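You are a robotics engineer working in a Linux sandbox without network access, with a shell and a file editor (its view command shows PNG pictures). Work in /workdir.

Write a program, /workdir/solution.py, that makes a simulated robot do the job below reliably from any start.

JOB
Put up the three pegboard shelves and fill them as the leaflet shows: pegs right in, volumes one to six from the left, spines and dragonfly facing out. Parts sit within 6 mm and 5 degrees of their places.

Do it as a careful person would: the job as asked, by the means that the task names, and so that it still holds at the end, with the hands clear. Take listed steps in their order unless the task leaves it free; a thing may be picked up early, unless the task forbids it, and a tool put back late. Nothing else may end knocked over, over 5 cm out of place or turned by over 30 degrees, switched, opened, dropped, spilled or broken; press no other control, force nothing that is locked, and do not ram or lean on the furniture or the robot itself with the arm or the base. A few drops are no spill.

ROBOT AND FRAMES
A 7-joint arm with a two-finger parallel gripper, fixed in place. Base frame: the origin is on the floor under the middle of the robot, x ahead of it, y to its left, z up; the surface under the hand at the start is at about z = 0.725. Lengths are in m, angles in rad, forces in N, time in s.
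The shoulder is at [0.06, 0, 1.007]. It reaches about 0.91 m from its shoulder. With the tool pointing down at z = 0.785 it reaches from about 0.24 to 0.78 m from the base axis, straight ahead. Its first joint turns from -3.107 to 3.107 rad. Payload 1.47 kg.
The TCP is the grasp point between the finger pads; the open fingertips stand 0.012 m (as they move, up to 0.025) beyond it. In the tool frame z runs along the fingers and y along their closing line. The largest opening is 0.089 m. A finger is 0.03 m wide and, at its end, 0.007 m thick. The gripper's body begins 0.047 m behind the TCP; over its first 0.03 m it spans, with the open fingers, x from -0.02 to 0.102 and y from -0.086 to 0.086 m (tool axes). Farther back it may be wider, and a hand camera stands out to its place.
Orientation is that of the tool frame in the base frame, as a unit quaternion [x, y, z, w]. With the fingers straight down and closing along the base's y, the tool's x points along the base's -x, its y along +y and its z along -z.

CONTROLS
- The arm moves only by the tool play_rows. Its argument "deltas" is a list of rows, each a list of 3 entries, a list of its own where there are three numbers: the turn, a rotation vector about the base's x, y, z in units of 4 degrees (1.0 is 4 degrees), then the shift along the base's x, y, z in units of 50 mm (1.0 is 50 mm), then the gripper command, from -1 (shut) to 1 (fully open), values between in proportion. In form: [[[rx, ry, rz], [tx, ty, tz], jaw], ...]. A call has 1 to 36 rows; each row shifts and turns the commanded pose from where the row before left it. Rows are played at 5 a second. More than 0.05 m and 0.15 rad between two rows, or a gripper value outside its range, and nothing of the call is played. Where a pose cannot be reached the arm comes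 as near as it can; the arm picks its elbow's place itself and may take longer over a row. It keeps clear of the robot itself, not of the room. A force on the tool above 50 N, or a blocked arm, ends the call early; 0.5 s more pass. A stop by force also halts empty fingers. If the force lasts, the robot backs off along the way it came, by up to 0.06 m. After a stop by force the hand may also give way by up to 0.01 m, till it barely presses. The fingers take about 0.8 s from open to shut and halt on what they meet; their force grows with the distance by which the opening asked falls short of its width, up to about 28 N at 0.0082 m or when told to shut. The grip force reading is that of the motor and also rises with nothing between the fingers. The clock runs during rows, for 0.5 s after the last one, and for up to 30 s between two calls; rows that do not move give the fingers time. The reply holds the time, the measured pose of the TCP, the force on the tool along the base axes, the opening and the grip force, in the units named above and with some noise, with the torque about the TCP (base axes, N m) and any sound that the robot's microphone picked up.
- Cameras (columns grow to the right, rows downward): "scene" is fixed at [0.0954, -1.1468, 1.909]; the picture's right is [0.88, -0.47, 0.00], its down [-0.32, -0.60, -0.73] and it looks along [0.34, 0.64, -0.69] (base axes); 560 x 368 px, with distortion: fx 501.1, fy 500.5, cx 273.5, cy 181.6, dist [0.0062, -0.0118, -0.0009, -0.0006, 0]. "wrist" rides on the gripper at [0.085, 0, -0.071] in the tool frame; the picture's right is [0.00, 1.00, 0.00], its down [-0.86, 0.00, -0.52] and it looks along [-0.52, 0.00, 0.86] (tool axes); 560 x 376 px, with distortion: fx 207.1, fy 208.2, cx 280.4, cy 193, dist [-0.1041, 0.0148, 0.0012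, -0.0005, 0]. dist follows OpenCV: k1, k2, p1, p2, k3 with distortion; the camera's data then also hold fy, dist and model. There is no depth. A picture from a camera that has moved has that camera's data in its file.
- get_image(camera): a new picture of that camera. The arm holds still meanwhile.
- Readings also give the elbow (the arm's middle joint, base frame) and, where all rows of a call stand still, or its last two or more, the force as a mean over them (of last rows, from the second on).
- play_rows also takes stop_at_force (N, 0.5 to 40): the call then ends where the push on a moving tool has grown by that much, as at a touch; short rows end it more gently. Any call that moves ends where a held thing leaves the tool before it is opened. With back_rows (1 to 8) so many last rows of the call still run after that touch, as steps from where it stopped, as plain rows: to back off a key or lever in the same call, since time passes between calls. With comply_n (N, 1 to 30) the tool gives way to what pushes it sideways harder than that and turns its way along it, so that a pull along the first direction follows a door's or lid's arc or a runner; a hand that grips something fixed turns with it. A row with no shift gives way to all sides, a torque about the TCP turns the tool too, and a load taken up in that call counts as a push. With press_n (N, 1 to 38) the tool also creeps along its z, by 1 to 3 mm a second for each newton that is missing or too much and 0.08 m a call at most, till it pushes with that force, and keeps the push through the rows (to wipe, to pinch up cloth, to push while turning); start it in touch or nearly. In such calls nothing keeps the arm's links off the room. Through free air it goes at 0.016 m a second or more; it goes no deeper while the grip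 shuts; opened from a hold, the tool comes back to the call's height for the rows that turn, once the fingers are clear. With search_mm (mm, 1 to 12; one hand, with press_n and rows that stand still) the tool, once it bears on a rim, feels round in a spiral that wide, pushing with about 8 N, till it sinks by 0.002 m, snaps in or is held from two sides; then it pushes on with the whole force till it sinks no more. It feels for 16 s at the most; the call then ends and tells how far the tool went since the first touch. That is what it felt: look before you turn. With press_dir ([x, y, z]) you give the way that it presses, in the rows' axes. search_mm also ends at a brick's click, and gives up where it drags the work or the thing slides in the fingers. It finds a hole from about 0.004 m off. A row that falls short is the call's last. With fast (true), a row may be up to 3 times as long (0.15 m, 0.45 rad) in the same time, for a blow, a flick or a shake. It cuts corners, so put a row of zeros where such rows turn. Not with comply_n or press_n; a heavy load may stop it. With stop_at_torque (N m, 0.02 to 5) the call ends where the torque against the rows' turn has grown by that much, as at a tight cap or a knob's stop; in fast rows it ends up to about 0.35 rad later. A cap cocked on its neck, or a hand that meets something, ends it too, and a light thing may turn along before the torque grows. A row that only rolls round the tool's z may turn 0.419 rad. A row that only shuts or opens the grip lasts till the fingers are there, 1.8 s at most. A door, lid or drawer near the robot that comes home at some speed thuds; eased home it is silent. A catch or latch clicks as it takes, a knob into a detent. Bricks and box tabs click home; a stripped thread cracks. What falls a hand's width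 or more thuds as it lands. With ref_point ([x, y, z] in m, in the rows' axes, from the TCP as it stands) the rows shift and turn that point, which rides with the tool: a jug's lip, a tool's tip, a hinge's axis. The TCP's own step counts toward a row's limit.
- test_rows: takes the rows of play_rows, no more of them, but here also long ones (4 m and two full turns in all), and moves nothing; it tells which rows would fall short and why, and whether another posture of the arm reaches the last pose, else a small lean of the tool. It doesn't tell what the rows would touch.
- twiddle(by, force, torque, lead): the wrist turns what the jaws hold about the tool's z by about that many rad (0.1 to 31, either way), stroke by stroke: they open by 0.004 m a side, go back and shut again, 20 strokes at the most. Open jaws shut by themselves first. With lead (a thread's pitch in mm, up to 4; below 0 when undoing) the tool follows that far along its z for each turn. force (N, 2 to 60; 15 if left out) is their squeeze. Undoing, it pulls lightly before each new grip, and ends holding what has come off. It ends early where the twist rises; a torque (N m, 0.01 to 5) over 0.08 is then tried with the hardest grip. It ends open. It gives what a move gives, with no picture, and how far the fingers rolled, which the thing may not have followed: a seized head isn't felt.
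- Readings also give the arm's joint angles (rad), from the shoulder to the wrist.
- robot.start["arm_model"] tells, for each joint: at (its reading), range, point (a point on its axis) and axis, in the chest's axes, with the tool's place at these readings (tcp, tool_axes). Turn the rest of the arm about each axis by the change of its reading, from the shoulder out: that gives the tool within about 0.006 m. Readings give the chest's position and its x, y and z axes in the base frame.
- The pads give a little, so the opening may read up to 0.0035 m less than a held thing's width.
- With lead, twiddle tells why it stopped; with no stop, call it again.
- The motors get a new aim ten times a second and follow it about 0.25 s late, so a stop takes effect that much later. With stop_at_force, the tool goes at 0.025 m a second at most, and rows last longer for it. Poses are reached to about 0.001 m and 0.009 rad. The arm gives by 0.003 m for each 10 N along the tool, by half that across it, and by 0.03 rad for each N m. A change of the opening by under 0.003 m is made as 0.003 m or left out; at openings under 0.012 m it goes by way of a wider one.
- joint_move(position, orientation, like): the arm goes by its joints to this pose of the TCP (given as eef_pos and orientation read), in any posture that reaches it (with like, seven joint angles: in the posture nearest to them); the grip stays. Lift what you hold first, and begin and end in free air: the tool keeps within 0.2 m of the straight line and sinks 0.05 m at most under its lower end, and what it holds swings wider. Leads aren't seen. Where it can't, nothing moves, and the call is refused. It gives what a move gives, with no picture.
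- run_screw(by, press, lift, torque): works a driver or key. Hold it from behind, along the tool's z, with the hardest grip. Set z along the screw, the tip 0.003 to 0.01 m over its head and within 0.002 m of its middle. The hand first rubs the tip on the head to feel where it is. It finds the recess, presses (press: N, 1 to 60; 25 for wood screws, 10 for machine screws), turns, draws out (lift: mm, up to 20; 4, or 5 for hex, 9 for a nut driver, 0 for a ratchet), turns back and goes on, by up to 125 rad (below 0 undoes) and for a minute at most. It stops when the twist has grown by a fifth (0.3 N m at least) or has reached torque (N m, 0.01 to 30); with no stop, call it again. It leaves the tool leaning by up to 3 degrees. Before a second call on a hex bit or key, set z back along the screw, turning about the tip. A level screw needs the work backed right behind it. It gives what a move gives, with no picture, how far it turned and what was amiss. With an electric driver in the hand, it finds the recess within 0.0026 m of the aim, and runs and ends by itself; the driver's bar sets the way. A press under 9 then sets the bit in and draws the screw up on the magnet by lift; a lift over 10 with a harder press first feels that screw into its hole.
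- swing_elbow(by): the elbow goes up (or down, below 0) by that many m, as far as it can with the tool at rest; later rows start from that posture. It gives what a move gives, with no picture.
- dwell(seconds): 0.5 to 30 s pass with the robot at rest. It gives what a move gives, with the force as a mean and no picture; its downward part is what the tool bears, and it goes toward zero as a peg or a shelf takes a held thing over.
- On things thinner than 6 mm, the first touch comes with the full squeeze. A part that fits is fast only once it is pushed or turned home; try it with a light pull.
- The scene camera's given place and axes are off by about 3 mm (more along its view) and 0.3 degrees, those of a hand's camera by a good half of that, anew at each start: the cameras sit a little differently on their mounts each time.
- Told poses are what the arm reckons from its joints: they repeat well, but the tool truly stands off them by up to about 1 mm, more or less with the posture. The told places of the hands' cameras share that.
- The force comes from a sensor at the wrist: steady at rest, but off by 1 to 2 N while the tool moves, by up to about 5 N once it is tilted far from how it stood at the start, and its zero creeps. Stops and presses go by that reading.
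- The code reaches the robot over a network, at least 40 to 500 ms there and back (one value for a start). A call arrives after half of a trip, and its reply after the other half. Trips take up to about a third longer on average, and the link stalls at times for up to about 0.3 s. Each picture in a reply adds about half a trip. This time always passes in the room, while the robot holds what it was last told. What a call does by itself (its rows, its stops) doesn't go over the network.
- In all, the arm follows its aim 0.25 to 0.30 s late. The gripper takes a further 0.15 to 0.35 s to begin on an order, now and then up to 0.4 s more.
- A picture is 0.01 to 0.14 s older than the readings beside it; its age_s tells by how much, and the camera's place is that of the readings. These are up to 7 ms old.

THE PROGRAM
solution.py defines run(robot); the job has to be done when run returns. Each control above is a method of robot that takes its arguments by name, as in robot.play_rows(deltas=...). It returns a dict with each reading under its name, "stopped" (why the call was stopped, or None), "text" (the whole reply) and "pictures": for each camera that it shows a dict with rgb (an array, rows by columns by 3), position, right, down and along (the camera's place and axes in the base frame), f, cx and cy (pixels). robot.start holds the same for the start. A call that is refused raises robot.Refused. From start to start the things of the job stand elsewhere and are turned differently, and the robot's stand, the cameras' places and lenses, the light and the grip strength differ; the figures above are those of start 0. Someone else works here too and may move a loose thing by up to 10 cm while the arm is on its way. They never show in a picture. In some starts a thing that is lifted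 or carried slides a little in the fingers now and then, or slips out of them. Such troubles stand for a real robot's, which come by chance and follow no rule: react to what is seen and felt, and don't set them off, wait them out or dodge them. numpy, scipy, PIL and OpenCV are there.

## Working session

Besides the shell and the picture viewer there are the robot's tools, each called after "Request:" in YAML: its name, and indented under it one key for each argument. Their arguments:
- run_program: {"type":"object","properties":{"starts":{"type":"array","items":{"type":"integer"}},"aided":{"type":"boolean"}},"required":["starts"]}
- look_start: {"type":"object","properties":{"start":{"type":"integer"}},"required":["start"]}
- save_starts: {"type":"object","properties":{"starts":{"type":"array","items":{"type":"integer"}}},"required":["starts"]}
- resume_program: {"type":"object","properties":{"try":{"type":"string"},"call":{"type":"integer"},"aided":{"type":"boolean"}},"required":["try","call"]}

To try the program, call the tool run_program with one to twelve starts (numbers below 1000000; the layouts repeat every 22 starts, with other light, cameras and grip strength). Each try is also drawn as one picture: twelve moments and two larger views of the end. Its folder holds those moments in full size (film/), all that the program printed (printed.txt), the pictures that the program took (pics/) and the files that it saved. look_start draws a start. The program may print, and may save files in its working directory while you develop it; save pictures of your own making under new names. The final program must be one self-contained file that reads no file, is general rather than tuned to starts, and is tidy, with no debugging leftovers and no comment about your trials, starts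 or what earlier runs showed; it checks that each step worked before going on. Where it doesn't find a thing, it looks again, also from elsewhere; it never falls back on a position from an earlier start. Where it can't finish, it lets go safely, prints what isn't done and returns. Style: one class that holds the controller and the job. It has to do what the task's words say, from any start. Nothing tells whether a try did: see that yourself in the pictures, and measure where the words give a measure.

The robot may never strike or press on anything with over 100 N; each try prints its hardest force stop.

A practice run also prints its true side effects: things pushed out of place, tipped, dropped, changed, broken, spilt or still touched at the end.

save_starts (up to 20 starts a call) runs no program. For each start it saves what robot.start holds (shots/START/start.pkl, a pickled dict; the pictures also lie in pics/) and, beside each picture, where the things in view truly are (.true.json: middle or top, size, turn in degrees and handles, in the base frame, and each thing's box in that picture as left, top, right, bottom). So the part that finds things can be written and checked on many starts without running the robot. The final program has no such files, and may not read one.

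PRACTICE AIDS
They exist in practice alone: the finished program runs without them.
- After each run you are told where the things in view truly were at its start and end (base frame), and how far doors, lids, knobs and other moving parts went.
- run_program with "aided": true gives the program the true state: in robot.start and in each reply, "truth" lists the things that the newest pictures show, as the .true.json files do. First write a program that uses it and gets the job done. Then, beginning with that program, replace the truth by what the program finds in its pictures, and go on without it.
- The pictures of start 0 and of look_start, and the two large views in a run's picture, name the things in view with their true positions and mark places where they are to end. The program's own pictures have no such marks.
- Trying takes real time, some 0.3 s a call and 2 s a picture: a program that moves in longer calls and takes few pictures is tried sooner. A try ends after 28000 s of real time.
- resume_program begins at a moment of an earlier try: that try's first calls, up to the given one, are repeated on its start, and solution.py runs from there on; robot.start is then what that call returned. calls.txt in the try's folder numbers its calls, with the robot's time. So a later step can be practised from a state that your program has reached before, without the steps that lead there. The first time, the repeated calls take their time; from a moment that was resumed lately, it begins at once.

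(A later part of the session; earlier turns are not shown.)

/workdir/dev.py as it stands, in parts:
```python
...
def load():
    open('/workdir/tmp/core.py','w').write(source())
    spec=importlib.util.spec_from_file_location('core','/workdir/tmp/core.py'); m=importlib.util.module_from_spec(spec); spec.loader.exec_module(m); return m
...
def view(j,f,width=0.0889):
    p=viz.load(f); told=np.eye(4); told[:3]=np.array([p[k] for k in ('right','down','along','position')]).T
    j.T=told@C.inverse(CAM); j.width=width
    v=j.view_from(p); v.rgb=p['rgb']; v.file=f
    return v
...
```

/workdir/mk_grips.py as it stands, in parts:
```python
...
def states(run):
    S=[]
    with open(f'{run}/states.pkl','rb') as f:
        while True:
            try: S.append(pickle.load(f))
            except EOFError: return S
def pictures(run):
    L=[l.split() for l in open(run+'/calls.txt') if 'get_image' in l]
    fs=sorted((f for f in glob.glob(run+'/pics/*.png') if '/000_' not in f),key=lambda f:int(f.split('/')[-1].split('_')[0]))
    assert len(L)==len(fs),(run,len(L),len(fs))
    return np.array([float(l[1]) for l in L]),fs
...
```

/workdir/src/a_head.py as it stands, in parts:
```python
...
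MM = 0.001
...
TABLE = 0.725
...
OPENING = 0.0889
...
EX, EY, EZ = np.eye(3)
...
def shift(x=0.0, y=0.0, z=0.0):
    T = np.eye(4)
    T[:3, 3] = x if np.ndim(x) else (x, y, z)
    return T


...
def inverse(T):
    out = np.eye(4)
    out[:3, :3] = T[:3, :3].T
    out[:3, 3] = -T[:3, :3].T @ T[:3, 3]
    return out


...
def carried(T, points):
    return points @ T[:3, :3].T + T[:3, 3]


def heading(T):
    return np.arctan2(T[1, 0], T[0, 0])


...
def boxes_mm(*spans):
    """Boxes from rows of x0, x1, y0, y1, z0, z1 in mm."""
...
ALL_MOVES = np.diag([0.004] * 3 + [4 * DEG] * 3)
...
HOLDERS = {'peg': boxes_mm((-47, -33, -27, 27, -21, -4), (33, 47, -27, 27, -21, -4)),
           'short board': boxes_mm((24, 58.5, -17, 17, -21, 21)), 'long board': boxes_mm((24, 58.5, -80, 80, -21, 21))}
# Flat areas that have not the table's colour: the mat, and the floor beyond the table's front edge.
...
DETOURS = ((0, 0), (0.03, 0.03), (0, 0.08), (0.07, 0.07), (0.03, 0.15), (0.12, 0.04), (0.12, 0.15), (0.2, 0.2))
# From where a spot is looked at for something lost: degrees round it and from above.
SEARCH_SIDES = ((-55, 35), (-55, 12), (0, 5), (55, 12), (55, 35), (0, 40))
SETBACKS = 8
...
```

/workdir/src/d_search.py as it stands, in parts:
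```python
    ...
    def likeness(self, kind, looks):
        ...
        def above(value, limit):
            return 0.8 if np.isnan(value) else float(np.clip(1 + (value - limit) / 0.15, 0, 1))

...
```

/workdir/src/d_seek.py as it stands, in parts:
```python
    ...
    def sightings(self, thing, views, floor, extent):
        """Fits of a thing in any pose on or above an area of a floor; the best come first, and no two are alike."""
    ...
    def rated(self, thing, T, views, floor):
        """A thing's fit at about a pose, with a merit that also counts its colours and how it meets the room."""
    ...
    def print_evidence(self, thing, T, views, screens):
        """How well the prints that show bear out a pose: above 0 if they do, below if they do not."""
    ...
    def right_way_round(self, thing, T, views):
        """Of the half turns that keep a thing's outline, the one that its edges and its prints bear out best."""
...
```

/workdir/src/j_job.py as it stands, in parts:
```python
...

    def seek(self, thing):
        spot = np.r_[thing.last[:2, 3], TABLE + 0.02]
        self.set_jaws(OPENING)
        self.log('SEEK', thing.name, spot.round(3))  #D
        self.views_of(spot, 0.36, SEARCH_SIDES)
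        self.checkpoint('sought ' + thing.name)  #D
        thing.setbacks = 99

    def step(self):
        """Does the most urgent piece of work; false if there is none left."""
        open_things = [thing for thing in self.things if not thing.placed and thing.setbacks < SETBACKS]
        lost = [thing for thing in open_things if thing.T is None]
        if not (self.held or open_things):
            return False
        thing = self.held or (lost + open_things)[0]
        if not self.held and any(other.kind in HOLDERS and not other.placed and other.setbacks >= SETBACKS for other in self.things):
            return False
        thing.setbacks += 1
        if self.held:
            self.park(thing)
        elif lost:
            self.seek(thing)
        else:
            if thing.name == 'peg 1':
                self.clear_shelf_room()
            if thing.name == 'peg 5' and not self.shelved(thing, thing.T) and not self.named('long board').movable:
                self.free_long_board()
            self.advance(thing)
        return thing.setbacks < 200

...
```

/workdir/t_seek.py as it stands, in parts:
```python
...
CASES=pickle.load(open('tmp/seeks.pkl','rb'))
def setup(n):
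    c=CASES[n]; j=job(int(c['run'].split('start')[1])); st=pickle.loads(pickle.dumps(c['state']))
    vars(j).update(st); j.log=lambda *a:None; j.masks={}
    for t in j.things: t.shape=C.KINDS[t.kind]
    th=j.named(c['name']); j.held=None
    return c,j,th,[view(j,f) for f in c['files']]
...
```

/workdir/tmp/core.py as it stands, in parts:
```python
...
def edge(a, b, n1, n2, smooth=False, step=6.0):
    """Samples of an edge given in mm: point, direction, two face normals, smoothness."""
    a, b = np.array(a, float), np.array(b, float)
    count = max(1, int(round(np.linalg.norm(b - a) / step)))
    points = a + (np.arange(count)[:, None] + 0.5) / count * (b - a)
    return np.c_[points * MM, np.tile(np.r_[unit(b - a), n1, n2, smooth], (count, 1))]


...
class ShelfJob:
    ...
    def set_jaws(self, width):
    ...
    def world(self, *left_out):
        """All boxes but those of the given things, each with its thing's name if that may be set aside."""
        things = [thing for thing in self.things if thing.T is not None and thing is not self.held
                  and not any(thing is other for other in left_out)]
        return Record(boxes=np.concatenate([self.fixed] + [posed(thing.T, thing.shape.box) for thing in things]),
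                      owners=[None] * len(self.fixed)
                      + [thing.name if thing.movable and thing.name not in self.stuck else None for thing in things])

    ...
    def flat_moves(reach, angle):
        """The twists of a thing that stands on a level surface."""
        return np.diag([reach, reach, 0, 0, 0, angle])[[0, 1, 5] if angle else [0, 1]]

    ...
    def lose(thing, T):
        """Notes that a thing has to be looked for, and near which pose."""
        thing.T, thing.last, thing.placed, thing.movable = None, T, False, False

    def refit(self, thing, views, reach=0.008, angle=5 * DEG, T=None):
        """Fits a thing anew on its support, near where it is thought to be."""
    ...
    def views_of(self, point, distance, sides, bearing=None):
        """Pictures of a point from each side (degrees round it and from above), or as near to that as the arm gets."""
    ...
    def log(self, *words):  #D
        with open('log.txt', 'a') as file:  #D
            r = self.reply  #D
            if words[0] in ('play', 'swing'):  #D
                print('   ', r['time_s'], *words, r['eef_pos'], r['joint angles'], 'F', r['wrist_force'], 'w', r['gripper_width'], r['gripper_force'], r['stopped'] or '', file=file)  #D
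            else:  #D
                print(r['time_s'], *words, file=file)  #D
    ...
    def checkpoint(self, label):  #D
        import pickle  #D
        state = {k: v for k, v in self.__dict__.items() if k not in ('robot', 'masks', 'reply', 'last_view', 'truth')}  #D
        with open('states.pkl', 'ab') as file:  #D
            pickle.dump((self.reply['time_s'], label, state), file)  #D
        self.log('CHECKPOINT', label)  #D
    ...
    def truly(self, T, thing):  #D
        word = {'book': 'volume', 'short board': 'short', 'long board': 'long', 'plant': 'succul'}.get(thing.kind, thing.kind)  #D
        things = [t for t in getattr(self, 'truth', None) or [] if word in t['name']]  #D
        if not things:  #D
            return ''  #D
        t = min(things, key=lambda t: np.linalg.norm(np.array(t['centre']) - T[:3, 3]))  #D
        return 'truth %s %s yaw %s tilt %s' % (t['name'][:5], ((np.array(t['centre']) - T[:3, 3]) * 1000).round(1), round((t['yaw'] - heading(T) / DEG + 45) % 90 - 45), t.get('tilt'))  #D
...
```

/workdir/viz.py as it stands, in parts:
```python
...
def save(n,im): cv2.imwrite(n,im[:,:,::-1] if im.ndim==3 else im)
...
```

View /workdir/tmp/m.png

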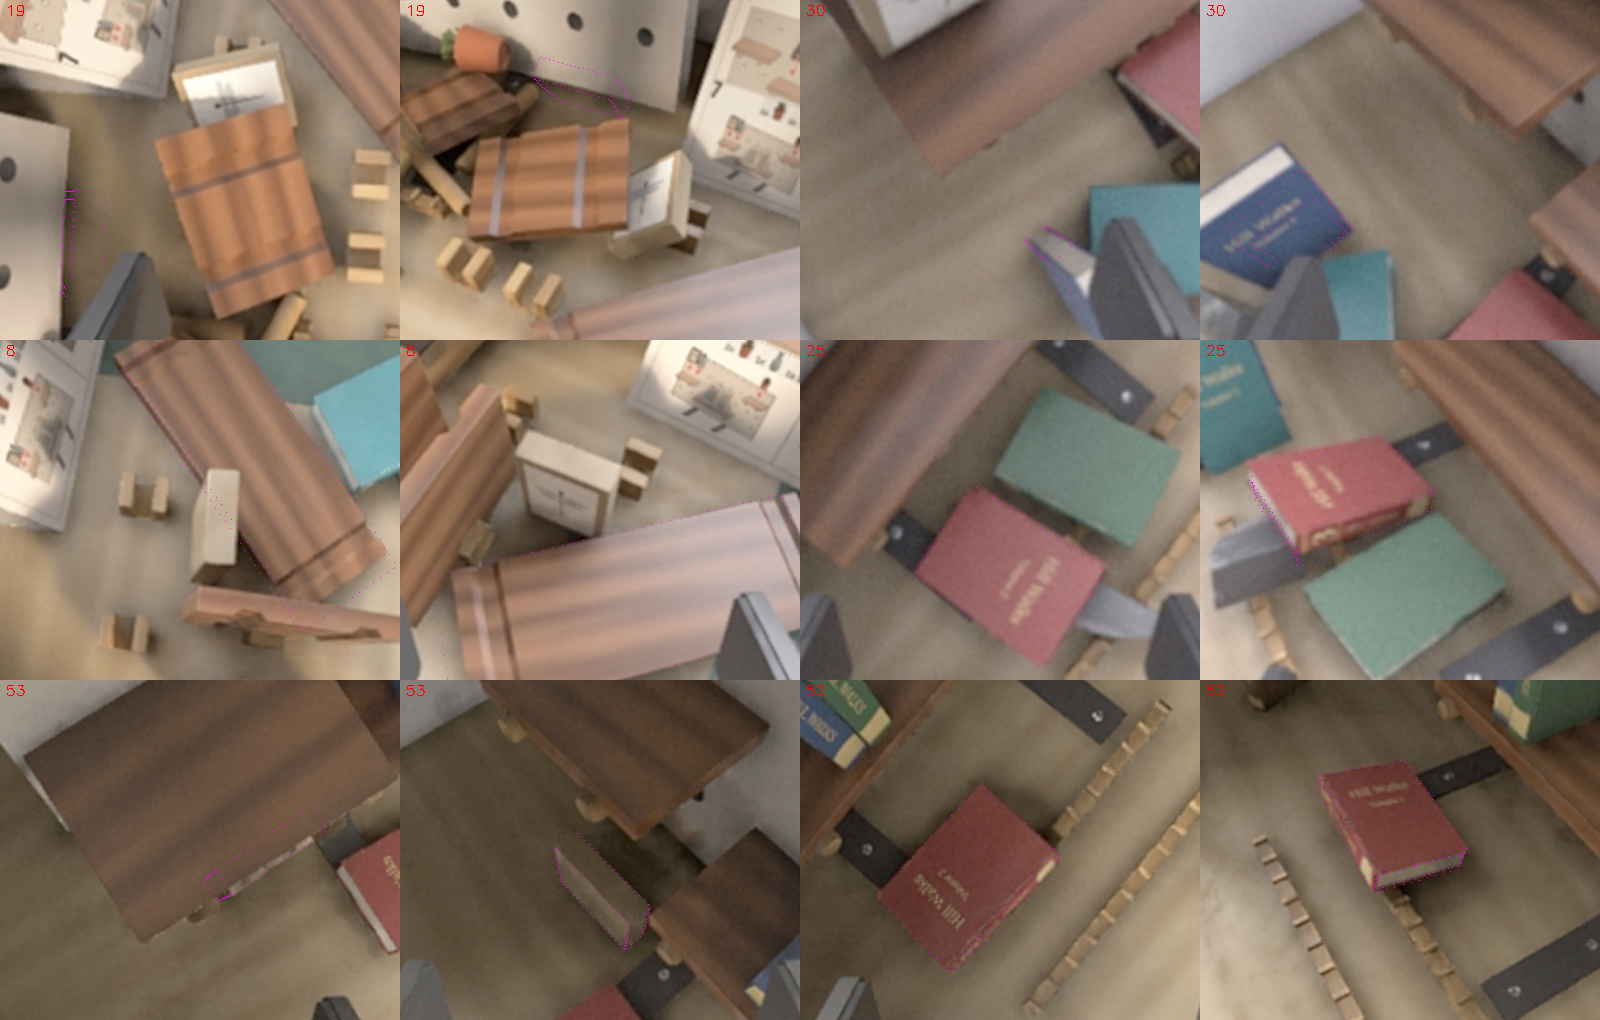

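```bash
cd /workdir && python - <<'F'
p='src/d_seek.py'; s=open(p).read()
s+='''
    def polished(self, thing, T, views, floor):
        """The best fit of a thing near a pose, which may be well off along one of its axes or the wrong way round."""
        edges, screens = thing.shape.edges, self.world(thing).boxes[1:]
        best = self.fit(edges, T, views, screens, ALL_MOVES)
        for moves in [np.r_[axis * 0.022, 0, 0, 0][None] for axis in T[:3, :3].T] + [ALL_MOVES * 1.5, ALL_MOVES * 0.5]:
            best = max(best, self.fit(edges, best.T, views, screens, moves, ALL_MOVES[3:] * 0.3 * (len(moves) == 1)),
                       key=lambda fit: fit.score)
        return self.rated(thing, self.right_way_round(thing, best.T, views), views, floor)

    def haunts(self, point):
        """The areas in which to look for what was last at a point, the likeliest first, as floor and half sizes."""
        x, y, _ = carried(inverse(self.board), point) / MM
        middles = [(np.clip(x, -480, -100), np.clip(y, -800, 330))]
        middles += sorted(itertools.product((-450, -130), (-800, -430, -60, 300)),
                          key=lambda middle: np.hypot(middle[0] - x, middle[1] - y))
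        found = [(self.board @ shift(x * MM, y * MM), (0.24, 0.24)) for x, y in middles]
        for shelf in (thing for thing in self.things if thing.kind.endswith('board') and thing.placed):
            offset = carried(inverse(shelf.T), point)
            gap = (np.abs(offset) - shelf.shape.half)[:2].max()
            found.insert(len(found) if gap > 0.12 or offset[2] < 0 else int(gap > 0),
                         (shelf.T @ shift(z=0.008), shelf.shape.half[:2] + 0.04))
        return found

    def look_over(self, floor):
        """Pictures of an area from all sides. Whatever they do not show at its known pose counts as lost."""
        self.set_jaws(OPENING)
        point = floor[:3, 3] + 0.02 * EZ
        views = (self.views_of(point, 0.36, TABLE_SIDES) if floor[2, 3] < TABLE + 0.01
                 else self.views_of(point, 0.28, SHELF_SIDES, heading(self.board)))
        for thing in self.things:
            if thing.T is not None and np.linalg.norm(thing.T[:3, 3] - point) < 0.3 and not (
                    thing.kind in HOLDERS and thing.placed):
                fit = self.refit(thing, views)
                if fit.count > 150 and fit.score < 0.3:
                    self.lose(thing, thing.T)
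                elif fit.count > 150 and np.linalg.norm((fit.T - thing.T)[:3, 3]) > 0.003:
                    thing.T, thing.placed = fit.T, False
        return views

    def seek(self, thing):
        """Looks for a lost thing, first round where it was last known, and measures it from near by."""
        best = Record(merit=0.0)
        self.log('SEEK', thing.name, thing.last[:3, 3].round(3))  #D
        for count, (floor, extent) in enumerate(self.haunts(thing.last[:3, 3])):
            views = self.look_over(floor)
            for fit in self.sightings(thing, views, floor, extent)[:2] if views else ():
                if best.merit < 0.45 and fit.merit > max(0.28, best.merit - 0.05):
                    near = self.views_of(fit.T[:3, 3], 0.19 + 0.4 * thing.shape.half.max(), CLOSE_SIDES)
                    self.log('sighted', fit.T[:3, 3].round(3), round(fit.merit, 2), round(fit.score, 2))  #D
                    best = max(best, self.polished(thing, fit.T, views + near, floor), key=lambda fit: fit.merit)
            if best.merit > max(0.45 - 0.015 * count, 0.33):
                thing.T, thing.movable = best.T, True
                self.log('FOUND', thing.name, best.T[:3, 3].round(3), 'up', best.T[2, :3].round(2), round(best.merit, 2), np.round(best.parts, 2), self.truly(best.T, thing))  #D
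                self.checkpoint('sought ' + thing.name)  #D
                return
        thing.setbacks += SETBACKS // 2
        raise RuntimeError(f'the {thing.name} was not found')
'''
open(p,'w').write(s)
p='src/a_head.py'; s=open(p).read()
s=s.replace('''# From where a spot is looked at for something lost: degrees round it and from above.
SEARCH_SIDES = ((-55, 35), (-55, 12), (0, 5), (55, 12), (55, 35), (0, 40))''','''# From where the table, a shelf and a single thing are looked at: degrees round them and from above.
TABLE_SIDES = ((-55, 35), (-55, 12), (0, 5), (55, 12), (55, 35), (0, 40))
SHELF_SIDES = ((-35, 30), (-20, 55), (0, 20), (20, 55), (35, 30))
CLOSE_SIDES = ((-50, 38), (0, 45), (50, 38))''')
s=s.replace('''           'short board': boxes_mm((24, 58.5, -17, 17, -21, 21)), 'long board': boxes_mm((24, 58.5, -80, 80, -21, 21))}''',
'''           'short board': boxes_mm((24, 58.5, -17, 17, -21, -8), (24, 58.5, -17, 17, 8, 21)),
           'long board': boxes_mm((24, 58.5, -80, 80, -21, -8), (24, 58.5, -80, 80, 8, 21))}''')
open(p,'w').write(s)
p='src/d_search.py'; s=open(p).read()
s=s.replace("return 0.8 if np.isnan(value)","return 0.95 if np.isnan(value)"); open(p,'w').write(s)
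p='src/j_job.py'; s=open(p).read()
i=s.index('    def seek(self, thing):'); k=s.index('    def step(self):')
s=s[:i]+s[k:]; open(p,'w').write(s)
F
cat > t_seek2.py <<'F'
from t_seek import *
F={}
for k in (0,1): F.update(pickle.load(open(f'tmp/seekfits{k}.pkl','rb')))
mode=sys.argv[1]; rows=[]; out={}
for n in range(len(CASES)):
    c,j,th,vs=setup(n); floor=C.shift(*th.last[:2,3],C.TABLE)
    if mode=='p':
        if th.kind not in C.SLABS or n in (19,30): continue
        tr=[np.array(x['centre']) for x in c['truth']]
        f=min(F[n][:4],key=lambda f:np.linalg.norm(f['T'][:3,3]-tr[0])>0.02) if tr else F[n][0]
        t0=time.process_time(); g=j.polished(th,f['T'],vs,floor); out[n]=g.T
        scr=j.world(th).boxes[1:]
        ev=[(j.fit(th.shape.edges,g.T@fl,vs,scr,j.flat_moves(0.001,0),scales=(1.,)).score,j.print_evidence(th,g.T@fl,vs,scr)) for fl in C.FLIPS]
        print(n,th.name,'%.2f>%.2f'%(f['merit'],g.merit),tr and round(np.linalg.norm(g.T[:3,3]-tr[0])*1000),' '.join('%.2f/%.1f'%e for e in ev),round(time.process_time()-t0))
    elif c['run'][5:8]!='019':
        for t in j.things:
            if t.T is not None and np.linalg.norm(t.T[:3,3]-floor[:3,3])<0.3:
                f=j.refit(t,vs); rows.append((round(float(f.score),2),round(f.count),n,t.name,t.placed,round(np.linalg.norm((f.T-t.T)[:3,3])*1000,1)))
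if mode=='p': pickle.dump(out,open('tmp/polished.pkl','wb'))
else:
    rows=[r for r in rows if r[1]>150]; print(len(rows),np.percentile([r[0] for r in rows],[5,25,50,75])); print(sorted(rows)[:10]); print([r for r in rows if r[5]>3])
F
export OMP_NUM_THREADS=1 OPENBLAS_NUM_THREADS=1; timeout 500 python t_seek2.py r > tmp/r.txt 2>&1 & sleep 2; timeout 500 python t_seek2.py p 2>&1 | tail -32; wait; cat tmp/r.txt | cut -c1-900
```

```text
0 volume 3 0.57>0.63 2 0.60/-0.4 0.60/-0.7 0.54/-0.0 0.54/-0.4 1
8 long board 0.56>0.60 2 0.64/0.0 0.64/0.0 0.64/0.0 0.64/0.0 0
9 left board 0.45>0.56 2 0.56/0.0 0.54/0.0 0.54/0.0 0.56/0.0 0
10 right board 0.42>0.42 1 0.62/0.0 0.60/0.0 0.60/0.0 0.62/0.0 0
12 volume 1 0.33>0.27 2 0.42/0.5 0.42/-1.9 0.45/-0.0 0.45/-0.0 0
13 volume 3 0.22>0.30 3 0.44/-0.0 0.44/-0.0 0.45/-0.6 0.45/0.0 0
14 volume 4 0.22>0.30 1 0.44/0.4 0.44/-0.7 0.42/-0.0 0.42/-0.8 0
15 volume 5 0.17>0.17 2 0.68/0.5 0.68/-2.0 0.65/-0.0 0.65/-0.5 0
16 volume 6 0.66>0.60 2 0.66/0.7 0.66/-1.6 0.57/-0.2 0.57/-0.1 1
21 volume 1 0.59>0.63 1 0.60/0.5 0.60/-1.0 0.57/-0.0 0.57/-0.0 1
22 volume 5 0.63>0.63 1 0.60/1.0 0.60/-1.5 0.57/-0.1 0.57/-0.0 0
24 volume 2 0.57>0.57 1 0.57/0.5 0.57/-1.8 0.56/-0.0 0.56/-0.5 0
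25 volume 3 0.41>0.41 9 0.42/0.7 0.42/-1.1 0.42/-0.5 0.42/-0.0 0
26 volume 4 0.47>0.47 2 0.44/1.0 0.44/-2.0 0.39/-0.6 0.39/-0.5 0
27 volume 6 0.44>0.23 2 0.50/0.6 0.50/-0.4 0.48/-0.4 0.48/-0.0 0
32 frame 0.67>0.61 [] 0.65/0.5 0.65/-1.3 0.56/-0.0 0.56/-0.0 0
39 long board 0.66>0.66 2 0.63/0.0 0.55/0.0 0.55/0.0 0.63/0.0 1
40 frame 0.44>0.69 [] 0.69/-0.0 0.69/-0.0 0.49/-0.6 0.49/-0.5 0
41 volume 6 0.66>0.66 1 0.63/0.4 0.63/-0.5 0.49/-1.0 0.49/-0.7 0
42 left board 0.37>0.37 1 0.56/0.0 0.45/0.0 0.45/0.0 0.56/0.0 0
43 volume 6 0.64>0.58 2 0.62/0.5 0.62/-1.6 0.53/-0.0 0.53/-0.0 1
46 volume 4 0.52>0.54 1 0.57/0.6 0.57/-1.5 0.53/-0.7 0.53/-0.0 1
48 frame 0.64>0.65 [] 0.68/0.3 0.68/-0.9 0.61/-0.0 0.61/-0.0 0
52 volume 3 0.39>0.54 1 0.60/0.8 0.60/-1.3 0.54/-0.4 0.54/-0.0 0
53 frame 0.45>0.63 [] 0.66/-0.0 0.66/-0.0 0.55/-0.3 0.55/-0.5 0
70 [0.3945 0.5325 0.585  0.6475]
[(0.29, 475, 51, 'volume 4', False, np.float64(1.1)), (0.35, 201, 46, 'peg 1', np.True_, np.float64(5.9)), (0.36, 195, 43, 'peg 2', np.True_, np.float64(2.0)), (0.39, 188, 40, 'peg 2', np.True_, np.float64(7.1)), (0.4, 170, 52, 'peg 4', np.True_, np.float64(4.6)), (0.43, 170, 46, 'peg 2', np.True_, np.float64(2.4)), (0.44, 648, 49, 'left board', False, np.float64(0.2)), (0.45, 236, 43, 'plant', False, np.float64(5.0)), (0.47, 164, 40, 'peg 3', np.True_, np.float64(2.0)), (0.47, 172, 43, 'peg 3', np.True_, np.float64(3.4))]
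[(0.39, 188, 40, 'peg 2', np.True_, np.float64(7.1)), (0.47, 172, 43, 'peg 3', np.True_, np.float64(3.4)), (0.45, 236, 43, 'plant', False, np.float64(5.0)), (0.35, 201, 46, 'peg 1', np.True_, np.float64(5.9)), (0.52, 266, 49, 'plant', False, np.float64(3.5)), (0.51, 166, 52, 'peg 3', np.True_, np.float64(3.5)), (0.4, 170, 52, 'peg 4', np.True_, np.float64(4.6))]
```

```bash
cd /workdir && python -c "import mujoco" 2>&1 | tail -1; cat > t_edge.py <<'F'
from mk_carries import *
np.set_printoptions(suppress=True,precision=1,linewidth=200)
ims=[]
for run in sorted(glob.glob('runs/024_*')+glob.glob('runs/023_start[12][51]')+glob.glob('runs/019_start[015]')):
    S=states(run); ts,fs=pictures(run); j=job(int(run.split('start')[1])); st=S[0][2]; j.mount=st['mount']; B=st['board']
    vs=[view(j,f) for f in fs[:19]]; out=[]
    for y0,y1 in ((-700,-520),(-490,-300),(-100,100),(200,400)):
        e=C.edge((0,y0,0),(0,y1,0),C.EZ,C.EZ)
        f=j.fit(e,B@C.shift(C.TABLE_EDGE),vs,[],np.array([[0.03,0,0,0,0,0.]]))
        out.append('%.1f/%.2f/%d'%(1000*(C.inverse(B)@f.T)[0,3],f.score,f.count))
    print(run[5:],(B[:2,3]*1000),round(C.heading(B)/C.DEG,2),*out)
    if len(ims)<2: ims.append(cv2.imread(glob.glob(f'shots/{int(run.split("start")[1])%22}/pics/000_scene.png')[0])[...,::-1])
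viz.save('tmp/m.png',cv2.resize(np.hstack(ims),None,fx=1.4,fy=1.4,interpolation=cv2.INTER_CUBIC))
F
timeout 400 python t_edge.py
```

```text
019_start0 [817.1   1.6] 0.18 -606.0/0.77/73 -619.2/0.75/143 -619.6/0.87/156 -618.8/0.79/168
019_start1 [814.2   1.2] 0.12 -605.2/0.77/69 -618.1/0.74/138 -618.8/0.87/156 -618.1/0.79/170
019_start5 [814.8 -50. ] -0.06 -604.4/0.75/77 -618.2/0.68/138 -618.5/0.84/152 -618.4/0.79/179
023_start15 [815.6 -49.5] 0.11 -606.0/0.71/59 -618.9/0.66/121 -618.6/0.83/127 -617.9/0.80/156
023_start21 [814.9  -1.6] -0.09 -605.2/0.72/65 -618.8/0.75/136 -619.1/0.85/149 -618.3/0.73/167
024_start2 [815.1  48.9] 0.0 -604.6/0.78/74 -618.6/0.78/140 -618.8/0.86/155 -618.2/0.69/169
024_start20 [816.  -99.6] 0.03 -607.4/0.74/69 -620.2/0.75/139 -619.8/0.85/156 -618.9/0.73/170
024_start6 [815.8 -50.3] 0.03 -619.5/0.74/68 -619.4/0.78/139 -619.3/0.87/156 -618.6/0.72/168
024_start9 [814.   49.6] 0.03 -604.8/0.77/75 -618.7/0.71/141 -619.3/0.88/157 -619.1/0.75/170
```

View /workdir/tmp/m.png

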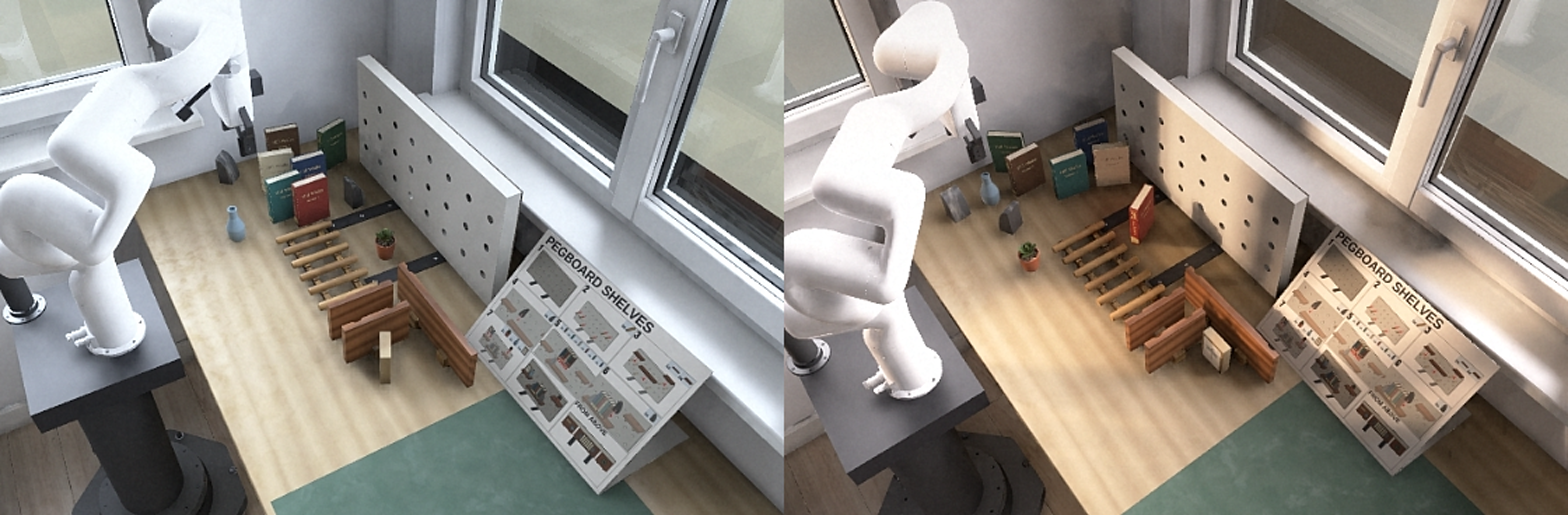

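```bash
cd /workdir && ls && wc -l src/*.py
```

```text
build.py
dev.py
ev.sh
fuse0.py
kin.py
leaf_stack.py
leaf_stack2.py
lg.sh
lib_explore.py
meas1.py
meas2.py
meas3.py
mk_carries.py
mk_grips.py
mk_layouts.py
mk_seeks.py
mont.py
old
pics
plan_all.sh
plan_leaf.py
plan_look.py
plot.py
resume.py
runs
shots
solution.py
src
start0
t_arm.py
t_be.py
t_be2.py
t_cal.py
t_cal2.py
t_dbg.py
t_dbg2.py
t_det.py
t_edge.py
t_faces.py
t_faces2.py
t_furn.py
t_grip.py
t_pick.py
t_pick2.py
t_pick3.py
t_plan.py
t_push.py
t_seek.py
t_seek.sh
t_seek2.py
t_seekv.py
t_track.py
t_track.sh
tmp
viz.py
x_drop.py
x_mu.py
   461 src/a_head.py
   358 src/b_init.py
   201 src/c_vision.py
   132 src/d_search.py
   196 src/d_seek.py
   100 src/e_survey.py
   266 src/f_plan.py
   134 src/g_check.py
   179 src/h_handle.py
   132 src/j_job.py
    39 src/y_dev.py
     5 src/z_tail.py
  2203 total
```

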